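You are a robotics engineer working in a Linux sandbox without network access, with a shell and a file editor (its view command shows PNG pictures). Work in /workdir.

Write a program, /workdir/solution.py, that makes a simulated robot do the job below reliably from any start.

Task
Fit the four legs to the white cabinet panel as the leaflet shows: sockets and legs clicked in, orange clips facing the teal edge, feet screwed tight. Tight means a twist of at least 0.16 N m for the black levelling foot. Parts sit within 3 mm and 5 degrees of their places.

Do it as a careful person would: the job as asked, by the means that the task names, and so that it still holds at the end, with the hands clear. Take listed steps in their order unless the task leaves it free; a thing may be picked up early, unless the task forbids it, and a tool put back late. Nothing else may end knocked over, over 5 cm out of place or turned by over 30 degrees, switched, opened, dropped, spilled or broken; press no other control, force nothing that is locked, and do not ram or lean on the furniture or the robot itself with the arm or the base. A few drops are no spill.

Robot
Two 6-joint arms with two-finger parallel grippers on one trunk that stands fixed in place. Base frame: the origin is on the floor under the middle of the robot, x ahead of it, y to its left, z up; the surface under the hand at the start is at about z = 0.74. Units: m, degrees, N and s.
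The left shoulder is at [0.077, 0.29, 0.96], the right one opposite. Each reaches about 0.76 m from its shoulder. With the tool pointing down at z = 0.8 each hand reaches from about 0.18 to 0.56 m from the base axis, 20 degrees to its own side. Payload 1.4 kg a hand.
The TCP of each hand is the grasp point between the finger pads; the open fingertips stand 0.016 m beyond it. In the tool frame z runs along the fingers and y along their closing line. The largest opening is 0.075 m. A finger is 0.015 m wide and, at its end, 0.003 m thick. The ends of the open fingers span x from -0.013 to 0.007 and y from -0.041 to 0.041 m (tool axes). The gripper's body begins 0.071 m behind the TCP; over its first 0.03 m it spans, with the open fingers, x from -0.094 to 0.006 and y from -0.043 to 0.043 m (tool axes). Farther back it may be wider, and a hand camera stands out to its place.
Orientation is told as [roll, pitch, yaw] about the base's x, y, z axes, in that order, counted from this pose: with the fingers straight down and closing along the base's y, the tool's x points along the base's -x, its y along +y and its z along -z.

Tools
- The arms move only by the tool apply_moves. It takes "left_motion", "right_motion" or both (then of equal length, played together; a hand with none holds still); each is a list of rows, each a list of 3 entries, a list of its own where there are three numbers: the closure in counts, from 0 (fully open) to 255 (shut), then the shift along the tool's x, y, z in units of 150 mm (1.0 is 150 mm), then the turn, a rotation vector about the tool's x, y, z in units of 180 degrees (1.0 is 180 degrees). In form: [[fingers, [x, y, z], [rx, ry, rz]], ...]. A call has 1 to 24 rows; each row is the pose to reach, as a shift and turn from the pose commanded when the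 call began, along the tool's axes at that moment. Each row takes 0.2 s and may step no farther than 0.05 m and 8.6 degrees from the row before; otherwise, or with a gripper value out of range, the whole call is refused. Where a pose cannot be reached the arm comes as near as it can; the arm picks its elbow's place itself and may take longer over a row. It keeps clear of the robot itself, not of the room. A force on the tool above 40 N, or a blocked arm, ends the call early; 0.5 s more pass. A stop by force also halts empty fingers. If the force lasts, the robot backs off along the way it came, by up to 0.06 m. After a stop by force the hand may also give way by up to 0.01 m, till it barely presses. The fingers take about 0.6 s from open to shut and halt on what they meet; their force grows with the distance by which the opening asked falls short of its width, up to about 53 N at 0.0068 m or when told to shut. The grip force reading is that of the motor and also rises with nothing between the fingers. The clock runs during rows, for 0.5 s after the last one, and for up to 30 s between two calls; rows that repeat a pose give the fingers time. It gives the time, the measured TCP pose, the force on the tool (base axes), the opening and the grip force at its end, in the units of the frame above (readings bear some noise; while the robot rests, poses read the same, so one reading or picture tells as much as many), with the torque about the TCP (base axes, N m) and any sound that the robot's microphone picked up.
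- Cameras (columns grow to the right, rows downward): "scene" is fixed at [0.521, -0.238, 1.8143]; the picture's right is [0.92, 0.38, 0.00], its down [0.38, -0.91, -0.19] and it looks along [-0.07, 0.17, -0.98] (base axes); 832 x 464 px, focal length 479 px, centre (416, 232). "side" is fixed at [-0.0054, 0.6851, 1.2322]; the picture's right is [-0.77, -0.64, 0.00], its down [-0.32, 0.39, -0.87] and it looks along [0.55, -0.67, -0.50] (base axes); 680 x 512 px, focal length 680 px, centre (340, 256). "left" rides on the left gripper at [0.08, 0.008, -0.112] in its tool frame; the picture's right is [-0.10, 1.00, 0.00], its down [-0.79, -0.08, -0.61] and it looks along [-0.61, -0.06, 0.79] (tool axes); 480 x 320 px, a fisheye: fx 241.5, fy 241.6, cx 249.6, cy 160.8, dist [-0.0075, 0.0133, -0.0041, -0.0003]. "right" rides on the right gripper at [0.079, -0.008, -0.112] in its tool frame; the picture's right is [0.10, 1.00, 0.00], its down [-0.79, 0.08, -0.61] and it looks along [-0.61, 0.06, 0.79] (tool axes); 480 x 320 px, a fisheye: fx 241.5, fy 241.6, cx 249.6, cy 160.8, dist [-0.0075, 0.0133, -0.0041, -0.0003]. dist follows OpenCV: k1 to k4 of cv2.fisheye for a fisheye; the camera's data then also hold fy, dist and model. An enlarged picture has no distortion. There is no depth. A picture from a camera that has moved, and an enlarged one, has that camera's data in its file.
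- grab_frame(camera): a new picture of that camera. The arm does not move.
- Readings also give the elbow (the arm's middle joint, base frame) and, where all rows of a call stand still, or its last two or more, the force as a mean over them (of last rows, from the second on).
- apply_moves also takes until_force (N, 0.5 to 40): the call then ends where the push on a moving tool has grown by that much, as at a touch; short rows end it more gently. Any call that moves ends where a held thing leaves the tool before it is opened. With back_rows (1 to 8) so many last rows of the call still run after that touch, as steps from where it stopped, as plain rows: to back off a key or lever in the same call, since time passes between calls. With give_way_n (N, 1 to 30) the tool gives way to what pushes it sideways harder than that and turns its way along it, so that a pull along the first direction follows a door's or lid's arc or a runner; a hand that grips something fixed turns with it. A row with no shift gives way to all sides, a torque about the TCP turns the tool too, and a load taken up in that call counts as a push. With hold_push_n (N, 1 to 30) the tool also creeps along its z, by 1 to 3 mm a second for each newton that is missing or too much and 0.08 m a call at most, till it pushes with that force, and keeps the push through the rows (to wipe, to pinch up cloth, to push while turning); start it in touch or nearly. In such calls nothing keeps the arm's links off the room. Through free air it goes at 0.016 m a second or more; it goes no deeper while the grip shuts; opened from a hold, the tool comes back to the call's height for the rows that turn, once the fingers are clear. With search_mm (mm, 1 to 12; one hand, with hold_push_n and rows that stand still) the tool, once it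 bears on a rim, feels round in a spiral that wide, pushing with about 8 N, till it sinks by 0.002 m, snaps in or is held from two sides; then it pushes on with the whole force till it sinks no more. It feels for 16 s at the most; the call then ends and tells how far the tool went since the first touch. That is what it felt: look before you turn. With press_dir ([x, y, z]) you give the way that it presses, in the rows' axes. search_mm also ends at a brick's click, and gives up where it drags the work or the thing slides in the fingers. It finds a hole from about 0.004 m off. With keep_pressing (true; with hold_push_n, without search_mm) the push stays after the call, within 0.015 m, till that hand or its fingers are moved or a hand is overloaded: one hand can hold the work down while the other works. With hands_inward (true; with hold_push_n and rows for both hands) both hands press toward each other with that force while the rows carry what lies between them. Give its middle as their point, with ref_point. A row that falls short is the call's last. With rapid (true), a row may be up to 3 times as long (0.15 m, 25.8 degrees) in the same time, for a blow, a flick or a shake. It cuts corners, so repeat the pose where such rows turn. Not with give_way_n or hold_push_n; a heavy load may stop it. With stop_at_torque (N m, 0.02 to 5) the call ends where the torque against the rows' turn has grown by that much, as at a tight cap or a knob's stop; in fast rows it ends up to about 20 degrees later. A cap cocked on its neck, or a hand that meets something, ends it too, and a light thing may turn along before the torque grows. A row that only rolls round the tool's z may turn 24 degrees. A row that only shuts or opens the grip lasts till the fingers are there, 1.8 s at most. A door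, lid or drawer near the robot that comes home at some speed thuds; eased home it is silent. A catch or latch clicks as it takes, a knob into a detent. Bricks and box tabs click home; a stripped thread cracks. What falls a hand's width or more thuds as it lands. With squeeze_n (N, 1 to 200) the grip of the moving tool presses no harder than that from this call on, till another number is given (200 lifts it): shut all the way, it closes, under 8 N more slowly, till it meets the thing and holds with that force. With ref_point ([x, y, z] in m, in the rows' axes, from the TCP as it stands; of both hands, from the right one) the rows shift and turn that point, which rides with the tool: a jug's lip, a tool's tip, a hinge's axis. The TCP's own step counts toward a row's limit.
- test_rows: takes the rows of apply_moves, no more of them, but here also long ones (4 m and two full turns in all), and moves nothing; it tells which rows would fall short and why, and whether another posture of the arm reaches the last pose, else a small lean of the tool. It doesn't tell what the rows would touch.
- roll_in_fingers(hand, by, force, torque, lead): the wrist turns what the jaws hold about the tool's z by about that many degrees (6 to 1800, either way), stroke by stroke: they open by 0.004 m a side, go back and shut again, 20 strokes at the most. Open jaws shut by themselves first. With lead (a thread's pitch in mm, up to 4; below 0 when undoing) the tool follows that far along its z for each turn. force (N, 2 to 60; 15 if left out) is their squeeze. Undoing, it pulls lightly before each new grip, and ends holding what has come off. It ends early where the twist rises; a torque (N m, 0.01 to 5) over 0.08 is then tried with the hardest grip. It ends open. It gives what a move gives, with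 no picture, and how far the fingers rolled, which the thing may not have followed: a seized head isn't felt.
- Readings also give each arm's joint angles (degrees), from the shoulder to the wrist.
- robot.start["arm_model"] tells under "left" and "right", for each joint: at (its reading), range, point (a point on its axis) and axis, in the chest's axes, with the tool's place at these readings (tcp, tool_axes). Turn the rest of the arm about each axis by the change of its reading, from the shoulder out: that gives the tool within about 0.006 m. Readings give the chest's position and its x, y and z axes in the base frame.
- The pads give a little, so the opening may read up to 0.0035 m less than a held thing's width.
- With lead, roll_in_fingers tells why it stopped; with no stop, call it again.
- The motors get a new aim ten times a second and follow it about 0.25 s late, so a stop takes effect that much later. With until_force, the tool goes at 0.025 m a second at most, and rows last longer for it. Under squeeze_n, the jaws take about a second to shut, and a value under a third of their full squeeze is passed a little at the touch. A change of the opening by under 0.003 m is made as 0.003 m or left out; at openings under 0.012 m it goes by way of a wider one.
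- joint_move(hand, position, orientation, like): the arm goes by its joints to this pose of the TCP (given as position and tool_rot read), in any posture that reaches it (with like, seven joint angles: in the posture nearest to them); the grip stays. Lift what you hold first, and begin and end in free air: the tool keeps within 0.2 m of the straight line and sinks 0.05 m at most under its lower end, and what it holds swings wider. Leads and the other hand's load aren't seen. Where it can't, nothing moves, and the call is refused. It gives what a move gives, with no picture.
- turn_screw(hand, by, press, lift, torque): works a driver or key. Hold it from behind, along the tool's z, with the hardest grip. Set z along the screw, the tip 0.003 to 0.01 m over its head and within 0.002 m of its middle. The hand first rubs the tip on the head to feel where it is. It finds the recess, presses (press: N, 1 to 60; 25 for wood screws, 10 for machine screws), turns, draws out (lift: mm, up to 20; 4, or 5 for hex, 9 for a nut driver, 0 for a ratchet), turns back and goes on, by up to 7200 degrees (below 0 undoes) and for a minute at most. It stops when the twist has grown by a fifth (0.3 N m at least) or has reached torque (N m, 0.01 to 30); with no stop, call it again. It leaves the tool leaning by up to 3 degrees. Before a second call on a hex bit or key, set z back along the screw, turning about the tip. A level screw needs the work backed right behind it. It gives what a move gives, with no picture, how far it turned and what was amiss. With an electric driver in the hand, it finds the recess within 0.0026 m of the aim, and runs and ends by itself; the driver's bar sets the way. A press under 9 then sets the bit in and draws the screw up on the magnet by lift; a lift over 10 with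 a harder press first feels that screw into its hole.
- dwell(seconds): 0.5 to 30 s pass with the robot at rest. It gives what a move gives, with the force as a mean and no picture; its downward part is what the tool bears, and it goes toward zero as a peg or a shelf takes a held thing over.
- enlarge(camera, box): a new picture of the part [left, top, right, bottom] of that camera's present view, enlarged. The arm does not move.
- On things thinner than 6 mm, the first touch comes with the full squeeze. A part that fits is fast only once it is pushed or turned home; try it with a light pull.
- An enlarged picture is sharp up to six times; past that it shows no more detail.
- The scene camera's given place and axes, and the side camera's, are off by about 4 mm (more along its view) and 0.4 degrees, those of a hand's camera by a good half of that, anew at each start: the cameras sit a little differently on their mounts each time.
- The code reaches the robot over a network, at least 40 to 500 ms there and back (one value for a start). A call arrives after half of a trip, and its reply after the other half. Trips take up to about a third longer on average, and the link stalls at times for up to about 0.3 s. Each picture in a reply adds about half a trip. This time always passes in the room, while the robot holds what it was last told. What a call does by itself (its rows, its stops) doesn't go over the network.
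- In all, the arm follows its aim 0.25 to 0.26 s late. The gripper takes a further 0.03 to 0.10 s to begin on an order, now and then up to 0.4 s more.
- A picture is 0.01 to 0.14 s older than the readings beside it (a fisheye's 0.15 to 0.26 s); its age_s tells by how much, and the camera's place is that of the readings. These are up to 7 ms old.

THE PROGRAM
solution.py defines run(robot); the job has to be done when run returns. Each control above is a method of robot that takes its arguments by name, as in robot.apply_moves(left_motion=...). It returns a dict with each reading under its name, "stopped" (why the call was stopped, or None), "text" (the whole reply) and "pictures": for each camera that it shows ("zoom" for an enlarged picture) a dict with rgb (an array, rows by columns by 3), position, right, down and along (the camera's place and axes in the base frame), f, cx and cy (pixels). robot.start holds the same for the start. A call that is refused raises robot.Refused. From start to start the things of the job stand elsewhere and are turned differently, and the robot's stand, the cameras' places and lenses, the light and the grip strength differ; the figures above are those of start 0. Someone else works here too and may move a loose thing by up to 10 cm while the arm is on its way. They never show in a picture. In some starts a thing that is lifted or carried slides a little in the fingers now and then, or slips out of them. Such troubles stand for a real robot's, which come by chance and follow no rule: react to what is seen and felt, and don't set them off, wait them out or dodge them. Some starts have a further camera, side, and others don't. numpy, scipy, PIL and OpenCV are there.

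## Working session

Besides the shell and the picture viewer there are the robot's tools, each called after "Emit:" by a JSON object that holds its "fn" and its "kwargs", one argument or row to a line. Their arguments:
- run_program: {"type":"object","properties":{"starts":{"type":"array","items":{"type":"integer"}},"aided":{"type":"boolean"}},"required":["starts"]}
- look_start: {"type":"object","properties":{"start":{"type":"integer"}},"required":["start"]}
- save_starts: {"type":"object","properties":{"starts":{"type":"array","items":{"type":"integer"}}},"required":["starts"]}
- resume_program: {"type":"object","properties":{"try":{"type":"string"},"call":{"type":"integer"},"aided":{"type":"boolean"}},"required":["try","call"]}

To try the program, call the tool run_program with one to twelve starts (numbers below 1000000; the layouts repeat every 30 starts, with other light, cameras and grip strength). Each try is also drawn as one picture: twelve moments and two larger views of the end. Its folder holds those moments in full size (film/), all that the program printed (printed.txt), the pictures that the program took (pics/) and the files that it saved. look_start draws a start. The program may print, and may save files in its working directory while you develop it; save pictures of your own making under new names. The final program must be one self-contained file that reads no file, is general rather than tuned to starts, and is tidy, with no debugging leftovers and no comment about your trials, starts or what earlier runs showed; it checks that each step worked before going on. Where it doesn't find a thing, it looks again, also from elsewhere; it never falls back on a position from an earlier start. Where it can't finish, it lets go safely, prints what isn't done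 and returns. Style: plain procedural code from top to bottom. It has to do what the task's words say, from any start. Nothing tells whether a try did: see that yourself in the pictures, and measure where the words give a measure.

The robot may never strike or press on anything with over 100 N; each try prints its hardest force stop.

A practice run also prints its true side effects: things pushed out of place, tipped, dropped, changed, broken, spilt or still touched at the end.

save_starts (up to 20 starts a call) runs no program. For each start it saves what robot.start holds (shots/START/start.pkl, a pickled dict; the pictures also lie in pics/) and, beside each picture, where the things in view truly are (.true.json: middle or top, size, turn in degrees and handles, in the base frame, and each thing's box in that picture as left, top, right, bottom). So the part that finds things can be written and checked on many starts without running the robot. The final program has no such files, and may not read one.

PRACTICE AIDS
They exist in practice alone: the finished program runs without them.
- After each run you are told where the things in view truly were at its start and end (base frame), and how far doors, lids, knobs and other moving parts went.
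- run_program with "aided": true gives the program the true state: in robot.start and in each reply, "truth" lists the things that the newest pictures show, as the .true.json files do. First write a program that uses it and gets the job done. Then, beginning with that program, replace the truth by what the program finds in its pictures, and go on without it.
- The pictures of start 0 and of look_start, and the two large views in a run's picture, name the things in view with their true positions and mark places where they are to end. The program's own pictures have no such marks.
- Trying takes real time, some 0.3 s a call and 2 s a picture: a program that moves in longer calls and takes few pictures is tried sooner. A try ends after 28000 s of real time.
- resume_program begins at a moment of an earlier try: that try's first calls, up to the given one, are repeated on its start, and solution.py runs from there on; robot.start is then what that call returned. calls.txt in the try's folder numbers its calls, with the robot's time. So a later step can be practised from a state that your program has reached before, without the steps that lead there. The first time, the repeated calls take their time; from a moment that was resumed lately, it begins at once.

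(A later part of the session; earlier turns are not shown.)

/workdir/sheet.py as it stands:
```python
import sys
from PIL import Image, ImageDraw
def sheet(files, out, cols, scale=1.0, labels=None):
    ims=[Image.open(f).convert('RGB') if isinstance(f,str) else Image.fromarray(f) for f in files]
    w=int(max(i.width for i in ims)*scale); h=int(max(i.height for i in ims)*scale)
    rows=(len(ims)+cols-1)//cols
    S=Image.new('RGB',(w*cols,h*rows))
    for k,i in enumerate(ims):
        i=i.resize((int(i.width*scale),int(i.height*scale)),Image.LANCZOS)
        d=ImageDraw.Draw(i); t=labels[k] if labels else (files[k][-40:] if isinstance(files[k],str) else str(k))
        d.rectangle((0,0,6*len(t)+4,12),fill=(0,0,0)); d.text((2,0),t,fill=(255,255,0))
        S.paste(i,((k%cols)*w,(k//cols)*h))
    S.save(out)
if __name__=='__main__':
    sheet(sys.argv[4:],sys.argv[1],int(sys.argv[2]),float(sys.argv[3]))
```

```bash
cd /workdir && cat src/z_dev.py && cat t23.py && cat rs2.py && cat t9.py && cat lg.sh
```

```text
# ================================================================ development only
import pickle, time, os, traceback
from PIL import Image
DEV = {"n": 0, "truth": {}, "t0": time.time()}
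NAMES = {'socket': 'black leg socket', 'leg': 'grey cabinet leg', 'clip': 'orange plinth clip', 'foot': 'black levelling foot', 'panel': 'white cabinet panel'}
np.set_printoptions(precision=1, suppress=True, linewidth=200)
def log(*a):
    open("log.txt", "a").write(f"{DEV['n']} " + " ".join(str(x) for x in a) + "\n")
def hook(name):
    def deco(f):
        old = globals()[name]
        globals()[name] = lambda *a, **k: f(old, *a, **k)
    return deco
@hook("ask")
def _(old, control, **k):
    r = old(control, **k); DEV["n"] += 1
    if control == "dwell": log("   dwell")
    if "truth" in r and r.get("pictures"): DEV["truth"] = r["truth"]
    extra = [f"{a}: {v}" for a, v in r.items() if not a.startswith(('left_', 'right_', 'chest', 'time', 'text', 'truth', 'pictures', 'stopped', 'stops', 'taken')) and 'joints allow' not in a and 'times; it' not in a]
    if extra or r.get("stopped"): log("   !", r.get("stopped") or "", extra or "")
    return r
def near_truth(kind, point):
    T = [t for t in DEV["truth"] if t["name"] == NAMES[kind]]
    return min(T, key=lambda t: length(np.array(t["centre"]) - point)) if T else None
def centre_of(part):
    return middle(part["kind"], part["pose"]) if part["kind"] != "clip" else carry(part["pose"], (0.009, 0, 0.008))
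def versus(part):
    t = near_truth(part["kind"], centre_of(part))
    if not t: return ""
    return f"err{(centre_of(part) - t['centre'] - DEV.get('off', 0)) * 1000} tilt {tilt_of(part['pose']):.0f}/{t.get('tilt')}" + (
        f" head {wrap(heading(part['pose']) - (t['yaw'] - 90) * DEG) / DEG:.1f}" if part["kind"] == "clip" else "")
def keep(view, name, things):
    im = np.ascontiguousarray(view["rgb"].astype(np.uint8))
    if "open" in view: im[view["open"] < 0.5, 2] = 160
    for t in things:
        if t["kind"] in HEIGHT:
            for p in visible_edges(view, t["kind"], t["pose"], 0.002)[1]: cv2.circle(im, (int(p[0]), int(p[1])), 1, (0, 255, 0), -1)
    Image.fromarray(im).save(f"z_{DEV['n']:04d}_{name}.jpg", quality=88)
    if name != "survey":
        v = {k: x for k, x in view.items() if k not in ("grey", "panel", "clip")}; v["rgb"] = v["rgb"].astype(np.uint8); v["open"] = v["open"].astype(np.uint8)
        pickle.dump((v, things, DEV["truth"], state()), open(f"z_{DEV['n']:04d}_{name}.pkl", "wb"))
def state():
    return {"JOB": {k: v for k, v in JOB.items() if k not in ("robot", "readings")}, "ARM": ARM, "off": DEV.get("off", 0), "n": DEV["n"],
            "readings": {k: v for k, v in JOB["readings"].items() if k not in ("pictures", "truth", "text")}}
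@hook("hand_view")
def _(old, *a):
    DEV["view"] = old(*a); return DEV["view"]
@hook("sharp_scene")
def _(old, *a):
    DEV["whole_truth"] = DEV["truth"]; DEV["view"] = old(*a); return DEV["view"]
@hook("fit")
def _(old, *a):
    r = old(*a); DEV.setdefault("fits", []).append(r); return r
@hook("survey")
def _(old):
    old(); DEV["truth"] = DEV["whole_truth"]; pickle.dump((DEV["truth"], state()), open(f"s_{DEV['n']:04d}.pkl", "wb"))
    t = near_truth("panel", 0)
    if t: DEV["off"] = (carry(JOB["panel"]["pose"], (0.003, 0, 0)) - t["centre"]) * (1, 1, 0)
    log("survey", "".join(sorted(p["kind"][0] for p in JOB["loose"])), "panel", JOB["panel"]["pose"][:2, 3] * 1000, round(heading(JOB["panel"]["pose"]) / DEG, 1), "off", DEV.get("off", 0) * 1000)
    keep(DEV["view"], "survey", JOB["loose"] + JOB["fitted"] + [JOB["panel"]])
@hook("solve_errors")
def _(old, hand, sights):
    r = old(hand, sights); DEV["cal"] = r; return r
@hook("calibrate")
def _(old, hand):
    try: old(hand)
    finally: log("calibrate", hand, DEV.get("cal", 0) * 1000)
@hook("match")
def _(old, *a):
    DEV["match"] = old(*a); return DEV["match"]
@hook("look_at")
def _(old, hand, part):
    before = dict(part)
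    try: old(hand, part)
    finally:
        m = DEV["match"]; log("  look_at", f"share {m['share']:.2f} found {m['outline']:.0f} moved", (centre_of(m) - centre_of(before)) * 1000, f"{np.arccos(np.clip(m['pose'][:3,2]@before['pose'][:3,2],-1,1))/DEG:.0f}deg", versus(m)); keep(DEV["view"], "at", [m])
@hook("look_in_hand")
def _(old, hand, *a):
    before = held_part(hand); DEV["fits"] = []; r = old(hand, *a); m = min(DEV["fits"], key=lambda f: np.abs(f["pose"] - held_part(hand)["pose"]).sum()); R = tool_pose(hand)[:3, :3]
    log("  in_hand", f"share {m['share']:.2f} found {m['outline']:.0f} moved", R.T @ (centre_of(m) - centre_of(before)) * 1000, R.T @ vector_of(m["pose"] @ inverse(before["pose"]))[3:] / DEG, versus(m))
    keep(DEV["view"], "hand", [m]); return r
@hook("look_at_hole")
def _(old, hand, hole, *a):
    DEV["fits"] = []
    try: return old(hand, hole, *a)
    finally:
        m = DEV["fits"][0]; d = carry(m["pose"], HOLES[hole]) - carry(JOB["panel"]["pose"], HOLES[hole])
        log("  at_hole", f"share {m['share']:.2f} found {m['outline']:.0f} moved", d * 1000, vector_of(m["pose"] @ inverse(JOB["panel"]["pose"]))[3:] / DEG,
            *[f"| {p['kind']} {p['share']:.2f} {p['outline']:.0f} top {(carry(inverse(m['pose']), carry(p['pose'], HEIGHT[p['kind']] * UP)) - HOLES[hole] - (SEAT[p['kind']] + HEIGHT[p['kind']]) * UP) * 1000} tilt {tilt_of(inverse(m['pose']) @ p['pose']):.1f}" for p in DEV["fits"][1:]])
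        keep(DEV["view"], "hole", DEV["fits"][1:] + [m])
@hook("choose")
def _(old, kind, hole):
    p = old(kind, hole); log(" plan", p["hand"], f"{p['cost']:.1f}", middle(kind, p["part"]["pose"]) * 1000, f"tilt {tilt_of(p['part']['pose']):.0f}", "drag" if "way" in p else f"stage {p['spot']['pose'][:2,3]*1000}" if "spot" in p else ""); return p
@hook("steer")
def _(old, hand, tool, *a):
    n = DEV["n"]; old(hand, tool, *a)
    if DEV.get("verbose"): log("    steer", DEV["n"] - n, (tool_pose(hand)[:3, 3] - tool[:3, 3]) * 1000, f"{apart(tool_pose(hand), tool)[1] / DEG:.1f}deg lag", (ARM[hand]["aim"] - read_angles(hand)) / DEG)
@hook("set_fingers")
def _(old, hand, gap):
    n = DEV["n"]; old(hand, gap)
    if gap == 0 and DEV["n"] > n and gap_of(hand) > 0.002 and not DEV.get("screwing"): log("  shut", gap_of(hand), f"tilt {np.arccos(-tool_pose(hand)[2,2])/DEG:.0f}")
@hook("enters")
def _(old, hand, tool):
    r = old(hand, tool); log("  enters", r, (tool_pose(hand)[:3, 3] - tool[:3, 3]) * 1000, f"tilt {np.arccos(-tool[2,2])/DEG:.0f}"); return r
@hook("sinks")
def _(old, hand, tool, snaps):
    r = old(hand, tool, snaps); log("  sinks", r, (tool_pose(hand)[:3, 3] - tool[:3, 3]) * 1000); return r
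@hook("look_at_clip")
def _(old, hand, clip):
    DEV["fits"] = []
    try: return old(hand, clip)
    finally:
        m = max(DEV["fits"][1:] or DEV["fits"], key=lambda f: f["merit"]); P = DEV["fits"][0]
        log("  at_clip", f"panel {P['share']:.2f} {P['outline']} clip {m['share']:.2f} {m['outline']} askew {heading(inverse(P['pose']) @ m['pose']) / DEG:.1f}", (carry(inverse(P["pose"]), m["pose"][:3, 3]) - HOLES[clip["hole"]]) * 1000, versus(m))
        keep(DEV["view"], "clip", [m, P])
@hook("parts_in")
def _(old, view, known):
    r = old(view, known)
    if "on_camera" in view: log("  search", [(p["kind"], (middle(p["kind"], p["pose"]) * 1000).round().tolist(), round(p["share"], 2)) for p in r]); keep(view, "search", r)
    return r
@hook("pushing")
def _(old, hand, tool, *forces):
    log("   push", max(forces), (tool_pose(hand)[:3, 3] - tool[:3, 3]) * 1000); return old(hand, tool, *forces)
@hook("drive")
def _(old, hand, *a, **k):
    start = tool_pose(hand); r = old(hand, *a, **k)
    if "stop_at_torque" in k: log("   stroke", f"{-vector_of(tool_pose(hand) @ inverse(start))[5] / DEG:.0f}", "z", round(tool_pose(hand)[2, 3] * 1000, 1), "T", reading(hand, "torque")[2], "F", reading(hand, "wrist_force"))
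    return r
@hook("screw_tight")
def _(old, foot):
    DEV["screwing"] = True
    try: old(foot)
    finally: DEV["screwing"] = False; log("  turned", round(foot.get("turned", 0) / DEG))
@hook("persist")
def _(old, step, *a):
    def logged(*a):
        log("STEP", a, "t", round(time.time() - DEV["t0"]))
        pickle.dump(state(), open(f"state_{DEV['n']:04d}.pkl", "wb"))
        if DEV["n"] >= DEV.get("stop", 1e9): raise KeyboardInterrupt
        step(*a)
    return old(logged, *a)
def print(*a):
    log("PRINT", *a); tb = traceback.format_exc().strip().split("\n")
    if len(tb) > 2: log("      via", " > ".join(l.split(" in ")[-1] for l in tb if l.strip().startswith("File") and l.split(" in ")[-1] not in ("_", "<lambda>", "logged")))
    import builtins; builtins.print(DEV["n"], *a)
@hook("run")
def _(old, robot):
    try:
        if not DEV.get("resume"): return old(robot)
        S = pickle.load(open(DEV["resume"], "rb")); S = S[-1] if isinstance(S, tuple) else S; JOB.update(S["JOB"], robot=robot, readings=S["readings"]); ARM.update(S["ARM"]); [a.setdefault("haven", None) for a in ARM.values()]; [p.setdefault("doubts", 0) for p in JOB["fitted"]]; DEV.update(off=S["off"], n=S["n"])
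        if DEV.get("survey"): survey()
        if "script" in DEV: return DEV["script"]()
        todo = [s for s in fitting_order() if not any((p["kind"], p["hole"]) == s and p.get("fast") for p in JOB["fitted"])]
        while todo and persist(fit_part, *todo[0]): todo.pop(0)
        for part in JOB["fitted"]:
            if part["kind"] == "clip" and not todo: persist(turn_clip, part)
        persist(survey)
    except KeyboardInterrupt: pass
    finally: log("END t", round(time.time() - DEV["t0"]))
from offl import *
import re
np.set_printoptions(precision=1)
def arr(s): return np.array(s.strip('[]').split(),float)
def run_all(est, pattern='runs/033_*', show=True):
  errs=[]
  for run in sorted(glob.glob(pattern)):
    lines=open(run+'/log.txt').read().split('\n'); fresh=True
    for l in lines:
        if ' shut ' in l: fresh=True
        if 'in_hand' not in l: continue
        n=int(l.split()[0]); f=f'{run}/z_{n:04d}_hand.pkl'
        v,things,T,S=pickle.load(open(f,'rb')); JOB.update(S['JOB'],readings=S['readings']); ARM.update(S['ARM']); v=dict(big(v),open=v['open'].astype(np.float32))
        hand=[h for h in HANDS if ARM[h]['held']][0]; part=held_part(hand); tool=tool_pose(hand); k=part['kind']
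        m=re.search(r'share (\S+) found (\d+) moved (\[.*?\]) (\[.*?\])',l)
        if fresh:
            g=ARM[hand]['held']['grip']; c=middle(k,g) if k!='clip' else carry(g,(0.009,0,0.008))
            grip=shift(*c-arr(m[3])/1000)@pose_of(np.r_[0,0,0,-arr(m[4])*DEG])@shift(*-c)@g
        fresh=False
        seen=est(v,k,tool,grip); before=grip
        if seen is not None: grip=inverse(tool)@seen['pose']
        part['pose']=tool@grip; t,e=true_of(T,part); e=e-S['off']; dt=tilt_of(part['pose'])-t.get('tilt',0)
        if abs(dt)>90: continue
        errs.append((k,abs(dt),length(e)*1000))
        if show and (abs(dt)>3.2 or length(e)>0.007): print(run[-2:],n,k,f'tilt {tilt_of(part["pose"]):.0f}/{t.get("tilt")}',e*1000,seen and f"{seen['share']:.2f} {seen['outline']}",f'{apart(before,grip)[1]/DEG:.1f}',flush=True)
  for k in ('socket','leg','clip','foot'):
    E=np.array([e[1:] for e in errs if e[0]==k]); print(k,len(E),'tilt rms %.2f'%np.sqrt((E[:,0]**2).mean()),'>3.2:',(E[:,0]>3.2).sum(),'pos rms %.2f'%np.sqrt((E[:,1]**2).mean()))
def est(view,kind,tool,grip):
    turn=0.1 if kind=='clip' else 0.02
    guesses=[tool@shift(x,0,z)@spin('y',swing*DEG)@grip for swing in range(-24,25,6) for x,z in ((0,0),(-.007,0),(.007,0),(0,-.007),(0,.007))]
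    trials=[fit(view,kind,g,(0.004,0.001,0.004,0.02,0.04,turn),(0.004,0.003,0.002,0.002,0.001,0.001),tool[:3,:3]) for g in guesses]
    def score(p):
        return p['share']-apart(tool@grip,p['pose'])[1]/(60*DEG)-length(middle(kind,p['pose'])-middle(kind,tool@grip))/0.2
    seen=max(trials,key=score)
    return seen if seen['share']>0.55 and seen['outline']>25 else None
if __name__=='__main__': run_all(est)
# replay surveys of runs against the truth:  rs2.py 'glob of s_*.pkl' [show]
import offl
from PIL import Image
from offl import *
from rs import replay
import os
np.set_printoptions(precision=3)
def again(f):
    run=f.split('/')[1]; n=int(f[-8:-4]); T,S=pickle.load(open(f,'rb'))
    ns=sorted(int(os.path.basename(p).split('_')[0]) for p in glob.glob(f'runs/{run}/pics/*_scene.png'))[1:]
    which=sorted(glob.glob(f'runs/{run}/s_*.pkl')).index(f)
    first=int(open(f'runs/{run}/log.txt').readline().split()[0])
    which=max(k for k,m in enumerate(ns) if m<=n-(first if ns[0]<first else 0))
    st={k:S['JOB'][k] for k in ('scene_lift','panel','fitted')}
    return replay(run,which,st),T,S
if __name__=='__main__':
  old=offl.match; log=[]
  def m(*a):
    r=old(*a); log.append(r); return r
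  offl.match=m; tot=0; bad=0
  for f in sorted(sum([glob.glob(g) for g in sys.argv[1].split(',')],[])):
    log.clear(); v,T,S=again(f); tot+=1
    loose=[t for t in T if t['name'] in KIND.values() and min(length((np.array(t['centre'])-middle(p['kind'],p['pose'])+S['off'])[:2])+(KIND[p['kind']]!=t['name']) for p in JOB['fitted']+[{'kind':'leg','pose':np.eye(4)}])>0.02]
    msg=''
    for p in JOB['loose']:
        t,e=true_of(T,p); e=e-S['off']
        if t['name']!=KIND[p['kind']] or length(e)>0.012: msg+=f" FALSE {p['kind']}{middle(p['kind'],p['pose'])} sh {p['share']:.2f}"
        else:
            if t in loose: loose.remove(t)
            if abs(tilt_of(p['pose'])-t.get('tilt',0))>14: msg+=f" TILT {p['kind']} {tilt_of(p['pose']):.0f}/{t.get('tilt')}"
    for t in loose: msg+=f" MISSED {t['name']} {t['centre']} {t.get('tilt')}"
    R=[p['ridges'] for p in JOB['loose'] if 'ridges' in p and p['ridges'][1]<3*p['ridges'][0]]
    if R: msg+=f' ridges {np.array(R)}'
    if msg: print(f[5:],msg,flush=True); bad+=1
    if len(sys.argv)>2:
        for r in log: print('  ',r['kind'],middle(r['kind'],r['pose']),round(tilt_of(r['pose'])),round(r['share'],2),round(r['outline']),round(r['merit']),round(r.get('fill',0),2), any(r is p for p in JOB['loose']))
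        print(JOB['table']); Image.fromarray(draw(v,JOB['loose'])).save('v/a.png')
  print(bad,'of',tot)
exec(open('/workdir/offl.py').read())
np.set_printoptions(precision=1)
def load(f):
    v,things,T,S=pickle.load(open(f,'rb')); JOB.update(S['JOB'],readings=S['readings']); ARM.update(S['ARM']); v=dict(big(v),open=v['open'].astype(np.float32)); return v,things,T,S
if __name__=='__main__':
  for f,hole,H in (('025_start0/z_0069',0,(530,75)),('025_start0/z_0111',0,(530,75)),('025_start0/z_0230',0,(530,75)),('025_start0/z_0268',1,(530,-135)),('020_start0/z_0145',2,(380,75)),('020_start0/z_0246',3,(380,-135))):
    v,things,T,S=load(f'runs/{f}_hole.pkl'); hand=[h for h in HANDS if ARM[h]['held']][0]
    part=held_part(hand); hide(v,[]); r=fit(v,'socket',part['pose'],(0.01,0.01,0.01,0.2,0.2,0.2),(0.003,0.002,0.001,0.001))
    t,_=true_of(T,part); true=np.array(t['centre'])*1000-(*H,758); c=middle('socket',r['pose']); ray=unit(c-v['pose'][:3,3])
    hide(v,[part]+JOB['loose']+JOB['fitted']); p=fit(v,'panel',things[-1]['pose'],(0.02,0.02,0.02,0.1,0.1,0.1),(0.003,0.002,0.001,0.001))
    h0=carry(things[-1]['pose'],HOLES[hole]); h1=carry(p['pose'],HOLES[hole])
    print(f,'ray',ray,'same pic vs hand pic',(c-middle('socket',part['pose']))*1000,'rel err',(c-h0)*1000-true,'free panel',(h1-h0)*1000, vector_of(p['pose']@inverse(JOB['panel']['pose']))[3:]/DEG)
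#!/bin/bash
# lg.sh run [from] [to]
grep -v "   push\|dwell" /workdir/runs/$1/log.txt | awk -v a=${2:-0} -v b=${3:-99999} '$1>=a && $1<=b' | sed 's/the commanded pose is now the measured one//; s/  */ /g; s/\[ /[/g' | cut -c1-170
```

```bash
cd /workdir && cat t20.py && cat rs.py && cat offl.py && for r in 61 65 66 67; do echo == $r; grep -a "PRINT\|via" runs/033_start$r/log.txt | cut -c1-150 | head -40; done
```

```text
from offl import *
def ridge(view, leg):
    eye = carry(inverse(leg), view["pose"][:3, 3])
    around, z = np.meshgrid(np.arctan2(eye[1], eye[0]) + np.linspace(-0.8, 0.8, 7), np.linspace(0.003, 0.031, 57), indexing="ij")
    out=[];per=[];tone=[]
    for offset in (0, 0.066):
        pixels = project(view, carry(leg, np.stack([0.0155 * np.cos(around), 0.0155 * np.sin(around), z + offset], -1)))
        L=sample(tones(view, "leg")[1], pixels); op=sample(view["open"], pixels)
        shades = np.diff(np.log(L+30)) * op[:, 1:]
        out.append(np.abs(shades @ (np.hanning(56) * np.exp(2j * np.pi * z[0, 1:] / 0.004))).mean())
        per.append(length(pixels[3,-1]-pixels[3,0])/7); tone.append((L*op).sum()/max(op.sum(),1))
    return np.array(out),np.array(per),np.array(tone)
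for f in sorted(glob.glob('runs/033_*/z_*_at.pkl')):
    v,things,T,S=pickle.load(open(f,'rb'))
    m=things[0]
    if m['kind']!='leg' or not is_seen(m): continue
    view=big(v); view['open']=v['open'].astype(np.float32)
    t,e=true_of(T,m)
    r,per,tone=ridge(view,m['pose'])
    az=np.arctan2(m['pose'][1,2],m['pose'][0,2])/DEG
    print(f[9:24],r.round(3),per.round(1),tone.round(),'d',round(wrap((az-t['yaw'])*DEG)/DEG),t.get('tilt'))
# replay a survey from a run's pics folder
from offl import *
import offl, json, os
from PIL import Image
def pic(f):
    d=json.load(open(f[:-4]+'.json')); d['rgb']=np.array(Image.open(f).convert('RGB')); return d
def replay(run, which=0, state=None):
    fs=sorted(glob.glob(f'runs/{run}/pics/*.png'),key=lambda f:int(os.path.basename(f).split('_')[0])); sc=[k for k,f in enumerate(fs) if f.endswith('_scene.png') and not os.path.basename(f).startswith('000')]
    k=sc[which]; whole=pic(fs[k]); tiles=[]
    for f in fs[k+1:]:
        p=pic(f)
        if not f.endswith('zoom.png') or length(np.array(p['position'])-whole['position'])>1e-3: break
        tiles.append(p)
    JOB.update(scene_lift=0.0,panel={"kind":"panel","pose":np.eye(4)},fixtures=[],loose=[],fitted=[],misses=[],chance=np.random.default_rng(0),setbacks=0)
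    if state: JOB.update(state)
    offl.park=lambda h:None
    offl.scene_view=lambda box=None: view_of(whole, shift(z=JOB["scene_lift"]) @ camera_pose(whole))
    keep={}
    def sharp(w):
        zoom=tiles[0]['f']/w['f']
        v={"rgb": cv2.resize(w["rgb"], None, fx=zoom, fy=zoom), "pose": w["pose"], "f": w["f"] * zoom, "centre": w["centre"] * zoom, "hidden": []}
        for t in tiles: paste(v,view_of(t,w['pose']))
        keep['v']=v; return v
    offl.sharp_scene=sharp
    offl.survey(); return keep['v']
if __name__=='__main__':
    old=offl.match; log=[]
    def m(*a):
        r=old(*a); log.append(r); return r
    offl.match=m
    for run in sys.argv[1:]:
        log.clear(); t0=time.time(); v=replay(run)
        print(run,''.join(sorted(p['kind'][0] for p in JOB['loose'])),np.array(JOB['table']), ' '.join(f"{p['kind'][0]}{p['share']:.2f}" for p in JOB['loose'] if p['share']<0.8))
        L=pickle.load(open('v/layouts.pkl','rb'))[int(run.split('start')[1])%30]['loose']
        for p in JOB['loose']:
            c=middle(p['kind'],p['pose']); t=min(L,key=lambda t:length(middle(t['kind'],t['pose'])-c)); d=length(middle(t['kind'],t['pose'])-c)
            ang=np.arccos(np.clip(p['pose'][:3,2]@t['pose'][:3,2],-1,1))/DEG if p['kind']!='clip' else abs(wrap(heading(p['pose'])-heading(t['pose'])))/DEG
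            if d>0.014 or t['kind']!=p['kind'] or abs(tilt_of(p['pose'])-tilt_of(t['pose']))>15 or ang>15 and p['kind'] in('clip',): print('    BAD',p['kind'],c,round(tilt_of(p['pose'])),round(p['share'],2),round(p['merit']),'vs',t['kind'],round(d,3),round(tilt_of(t['pose'])),round(ang))
        if len(sys.argv)==2:
            for r in log: print('  ',r['kind'],middle(r['kind'],r['pose']),round(tilt_of(r['pose'])),round(r['share'],2),round(r['outline']),round(r['merit']), any(r is p for p in JOB['loose']))
            print(JOB['table']); Image.fromarray(draw(v,JOB['loose'])).save('v/a.png')
import pickle,glob,sys,time
from sheet import sheet
for f in sorted(glob.glob('/workdir/src/[a-y]_*.py')): exec(open(f).read())
np.set_printoptions(precision=4,suppress=True,linewidth=150)
def big(v): return dict({k:x for k,x in v.items() if k not in('grey','panel','clip','open')},rgb=v['rgb'].astype(np.float32))
def draw(view,things,im=None,col=(0,255,0),sc=1):
    im=np.ascontiguousarray(view['rgb'].astype(np.uint8)) if im is None else im
    for t in things:
        if t['kind'] in HEIGHT or t['kind']=='panel':
            for p in visible_edges(view,t['kind'],t['pose'],0.003)[1]*sc: cv2.circle(im,(int(p[0]),int(p[1])),0,col,-1)
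            if t['kind']=='leg': p=project(view,carry(t['pose'],(0,0,0.085)))*sc; cv2.circle(im,(int(p[0]),int(p[1])),3,(255,0,0),-1)
        elif t['kind'] in BOXES:
            cv2.polylines(im,[(project(view,carry(t['pose'],top_corners(t['kind'])))*sc).astype(np.int32)],True,(0,255,255),1)
    return im
KIND={'socket':'black leg socket','leg':'grey cabinet leg','clip':'orange plinth clip','foot':'black levelling foot'}
def mosaic(D):
    whole=big(D['whole']); zoom=D['tiles'][0]['f']/whole['f']
    view = {"rgb": cv2.resize(whole["rgb"], None, fx=zoom, fy=zoom), "pose": whole["pose"], "f": whole["f"] * zoom, "centre": whole["centre"] * zoom, "hidden": []}
    for t in D['tiles']: paste(view,big(t))
    return view
def true_of(T,part):
    c=middle(part['kind'],part['pose']) if part['kind']!='clip' else carry(part['pose'],(0.009,0,0.008))
    t=min([t for t in T if t['name'] in KIND.values()],key=lambda t:length(np.array(t['centre'])-c))
    return t,c-t['centre']
== 61
248 PRINT Setback: the panel is not where it was.
248       via persist > fit_part > insert > look_at_hole > look_at_panel
268 PRINT Setback: the leg is not where it was.
268       via persist > fit_part > pick > look_at
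279 PRINT Setback: the leg is not where it was.
279       via persist > fit_part > pick > look_at
350 PRINT Setback: the leg is not where it was.
350       via persist > fit_part > pick > look_at
396 PRINT Setback: the leg does not click in.
396       via persist > fit_part > click_in
419 PRINT Setback: the leg does not click in.
419       via persist > fit_part > click_in
440 PRINT Setback: the leg is not where it was.
440       via persist > fit_part > pick > look_at
478 PRINT Setback: the panel is not where it was.
478       via persist > fit_part > insert > look_at_hole > look_at_panel
631 PRINT Setback: the left hand is held up.
631       via persist > fit_part > pick > steer
652 PRINT Setback: the left hand is held up.
652       via persist > fit_part > pick > steer
671 PRINT Setback: the left hand is held up.
671       via persist > fit_part > pick > steer
1193 PRINT Setback: no foot can be reached.
1193       via persist > fit_part > choose
1245 PRINT Setback: no foot can be reached.
1245       via persist > fit_part > choose
1305 PRINT Setback: no foot can be reached.
1305       via persist > fit_part > choose
1361 PRINT Setback: no foot can be reached.
1361       via persist > fit_part > choose
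1415 PRINT Setback: no foot can be reached.
1415       via persist > fit_part > choose
1467 PRINT Setback: no foot can be reached.
1467       via persist > fit_part > choose
1528 PRINT Setback: no foot can be reached.
1528       via persist > fit_part > choose
1595 PRINT Setback: no foot can be reached.
1595       via persist > fit_part > choose
1646 PRINT Setback: no foot can be reached.
1646       via persist > fit_part > choose
== 65
75 PRINT Setback: the left arm stopped: stopped in row 8 (left hand): the arm was blocked; the commanded pose is now the measured one.
75       via persist > fit_part > insert > enters > lean_on > move
246 PRINT Setback: the leg cannot be reached.
246       via persist > fit_part > click_in > reach_for
255 PRINT Setback: the leg cannot be reached.
255       via persist > fit_part > click_in > reach_for
259 PRINT Setback: the leg cannot be reached.
259       via persist > fit_part > click_in > reach_for
263 PRINT Setback: the leg cannot be reached.
263       via persist > fit_part > click_in > reach_for
267 PRINT Setback: the leg cannot be reached.
267       via persist > fit_part > click_in > reach_for
271 PRINT Setback: the leg cannot be reached.
271       via persist > fit_part > click_in > reach_for
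275 PRINT Setback: the leg cannot be reached.
275       via persist > fit_part > click_in > reach_for
279 PRINT Setback: the leg cannot be reached.
279       via persist > fit_part > click_in > reach_for
283 PRINT Setback: the leg cannot be reached.
283       via persist > fit_part > click_in > reach_for
287 PRINT Not done: [('leg', 0), ('leg', 1), ('leg', 2), ('leg', 3), ('clip', 2), ('clip', 3), ('foot', 0), ('foot', 1), ('foot', 2), ('foot', 3)]
== 66
451 PRINT Setback: the leg does not click in.
451       via persist > fit_part > click_in
472 PRINT Setback: the leg does not click in.
472       via persist > fit_part > click_in
494 PRINT Setback: the leg does not click in.
494       via persist > fit_part > click_in
516 PRINT Setback: the leg does not click in.
516       via persist > fit_part > click_in
538 PRINT Setback: the leg does not click in.
538       via persist > fit_part > click_in
559 PRINT Setback: the leg does not click in.
559       via persist > fit_part > click_in
581 PRINT Setback: the leg does not click in.
581       via persist > fit_part > click_in
603 PRINT Setback: the leg does not click in.
603       via persist > fit_part > click_in
628 PRINT Setback: the leg does not click in.
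628       via persist > fit_part > click_in
636 PRINT Not done: [('leg', 2), ('clip', 3), ('clip', 2), ('foot', 1), ('foot', 0), ('foot', 3), ('foot', 2)]
== 67
178 PRINT Setback: the socket is not where it was.
178       via persist > fit_part > pick > look_at
241 PRINT Setback: the socket is not where it was.
241       via persist > fit_part > pick > look_at
299 PRINT Setback: the socket is not where it was.
299       via persist > fit_part > drag > look_at
357 PRINT Setback: no socket can be reached.
357       via persist > fit_part > choose
404 PRINT Setback: the socket is not where it was.
404       via persist > fit_part > drag > look_at
432 PRINT Setback: no socket can be reached.
432       via persist > fit_part > choose
441 PRINT Setback: no socket can be reached.
441       via persist > fit_part > choose
471 PRINT Setback: the socket is not where it was.
471       via persist > fit_part > drag > look_at
541 PRINT Setback: no socket can be reached.
541       via persist > fit_part > choose
613 PRINT Setback: the socket is not where it was.
613       via persist > fit_part > drag > look_at
620 PRINT Not done: [('socket', 3), ('leg', 0), ('leg', 1), ('leg', 2), ('leg', 3), ('clip', 2), ('clip', 3), ('foot', 0), ('foot', 1), ('foot', 2), (
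```

```bash
cd /workdir && awk '$1>=370 && $1<=440' runs/033_start61/log.txt | cut -c1-170; for r in 62 63 64 69 66; do echo == $r; grep -a -B1 "snap" runs/033_start$r/log.txt | grep -a push | awk '{printf "%s:%s ", $1,$3} END {print ""}'; done
```

```text
370   in_hand share 1.00 found 30 moved [-1.1 -0.3  4.5] [0.1 0.8 0.1] err[ 1.2  2.3 -4.7] tilt 0/2
371   at_hole share 1.00 found 44 moved [-0.8 -0.2  0.2] [-0.1  0.  -0.2] | socket 1.00 21 top [0.6 0.1 0.1] tilt 0.5
375    push 5 [-0.2  0.8 -1.4]
376   enters True [-1.7  1.5 -6.6] tilt 37
377   sinks True [0.9 1.7 2.9]
385   at_hole share 1.00 found 92 moved [ 0.2 -0.3  0.1] [-0.1 -0.  -0.2] | leg 0.87 154 top [3.  0.3 3.3] tilt 2.5
388    push 14 [-0.  -0.4  2. ]
389    push 18 [-4.4 -1.9  2. ]
390    push 22 [-4.1 -1.2  2. ]
391    push 26 [-5.3 -1.7  2. ]
392    push 30 [-5.4 -1.8  2. ]
393    push 35 [-5.2 -1.5  2. ]
396 PRINT Setback: the leg does not click in.
396       via persist > fit_part > click_in
405 survey ccfffll panel [509.9  78.8] 179.7 off [4.9 7.8 0. ]
405 STEP ('leg', 3) t 656
407   at_hole share 1.00 found 85 moved [ 0.8 -0.   0. ] [ 0.   0.  -0.1] | leg 0.86 151 top [ 3.6 -0.4  3.6] tilt 4.0
411    push 14 [-0.3 -0.   2. ]
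412    push 18 [-5.4 -1.1  2. ]
413    push 22 [-5.4 -1.5  2. ]
414    push 26 [-5.3 -1.4  2. ]
415    push 30 [-6.4 -1.8  2. ]
416    push 35 [-4.4 -0.3  2. ]
419 PRINT Setback: the leg does not click in.
419       via persist > fit_part > click_in
428 survey ccfffll panel [510.   78.8] 179.7 off [5.  7.8 0. ]
428 STEP ('leg', 3) t 703
430   at_hole share 1.00 found 98 moved [-0.   0.3  0. ] [ 0.   0.  -0.1] | leg 0.89 151 top [1.5 1.8 3.4] tilt 1.5
433    push 14 [-0.8 -1.2  2. ]
434    !  ['heard: snap']
436 STEP ('leg', 2) t 715
436  plan left 5.6 [585.2 242.4 774.7] tilt 90 
440   look_at share 0.53 found 43 moved [-88.2   1.3  14.5] 90deg err[-87.9  59.9 -23.8] tilt 1/0
440 PRINT Setback: the leg is not where it was.
440       via persist > fit_part > pick > look_at
== 62
78:18 102:18 136:18 180:18 222:30 292:14 613:14 853:14 
== 63
121:35 180:14 206:18 235:18 330:18 391:35 434:18 484:14 
== 64
68:18 145:18 178:18 205:14 240:18 275:26 311:18 379:14 
== 69
75:18 121:18 148:22 172:18 225:26 287:22 465:14 523:26 
== 66
77:30 124:22 199:18 304:18 339:18 372:22 410:18 
```

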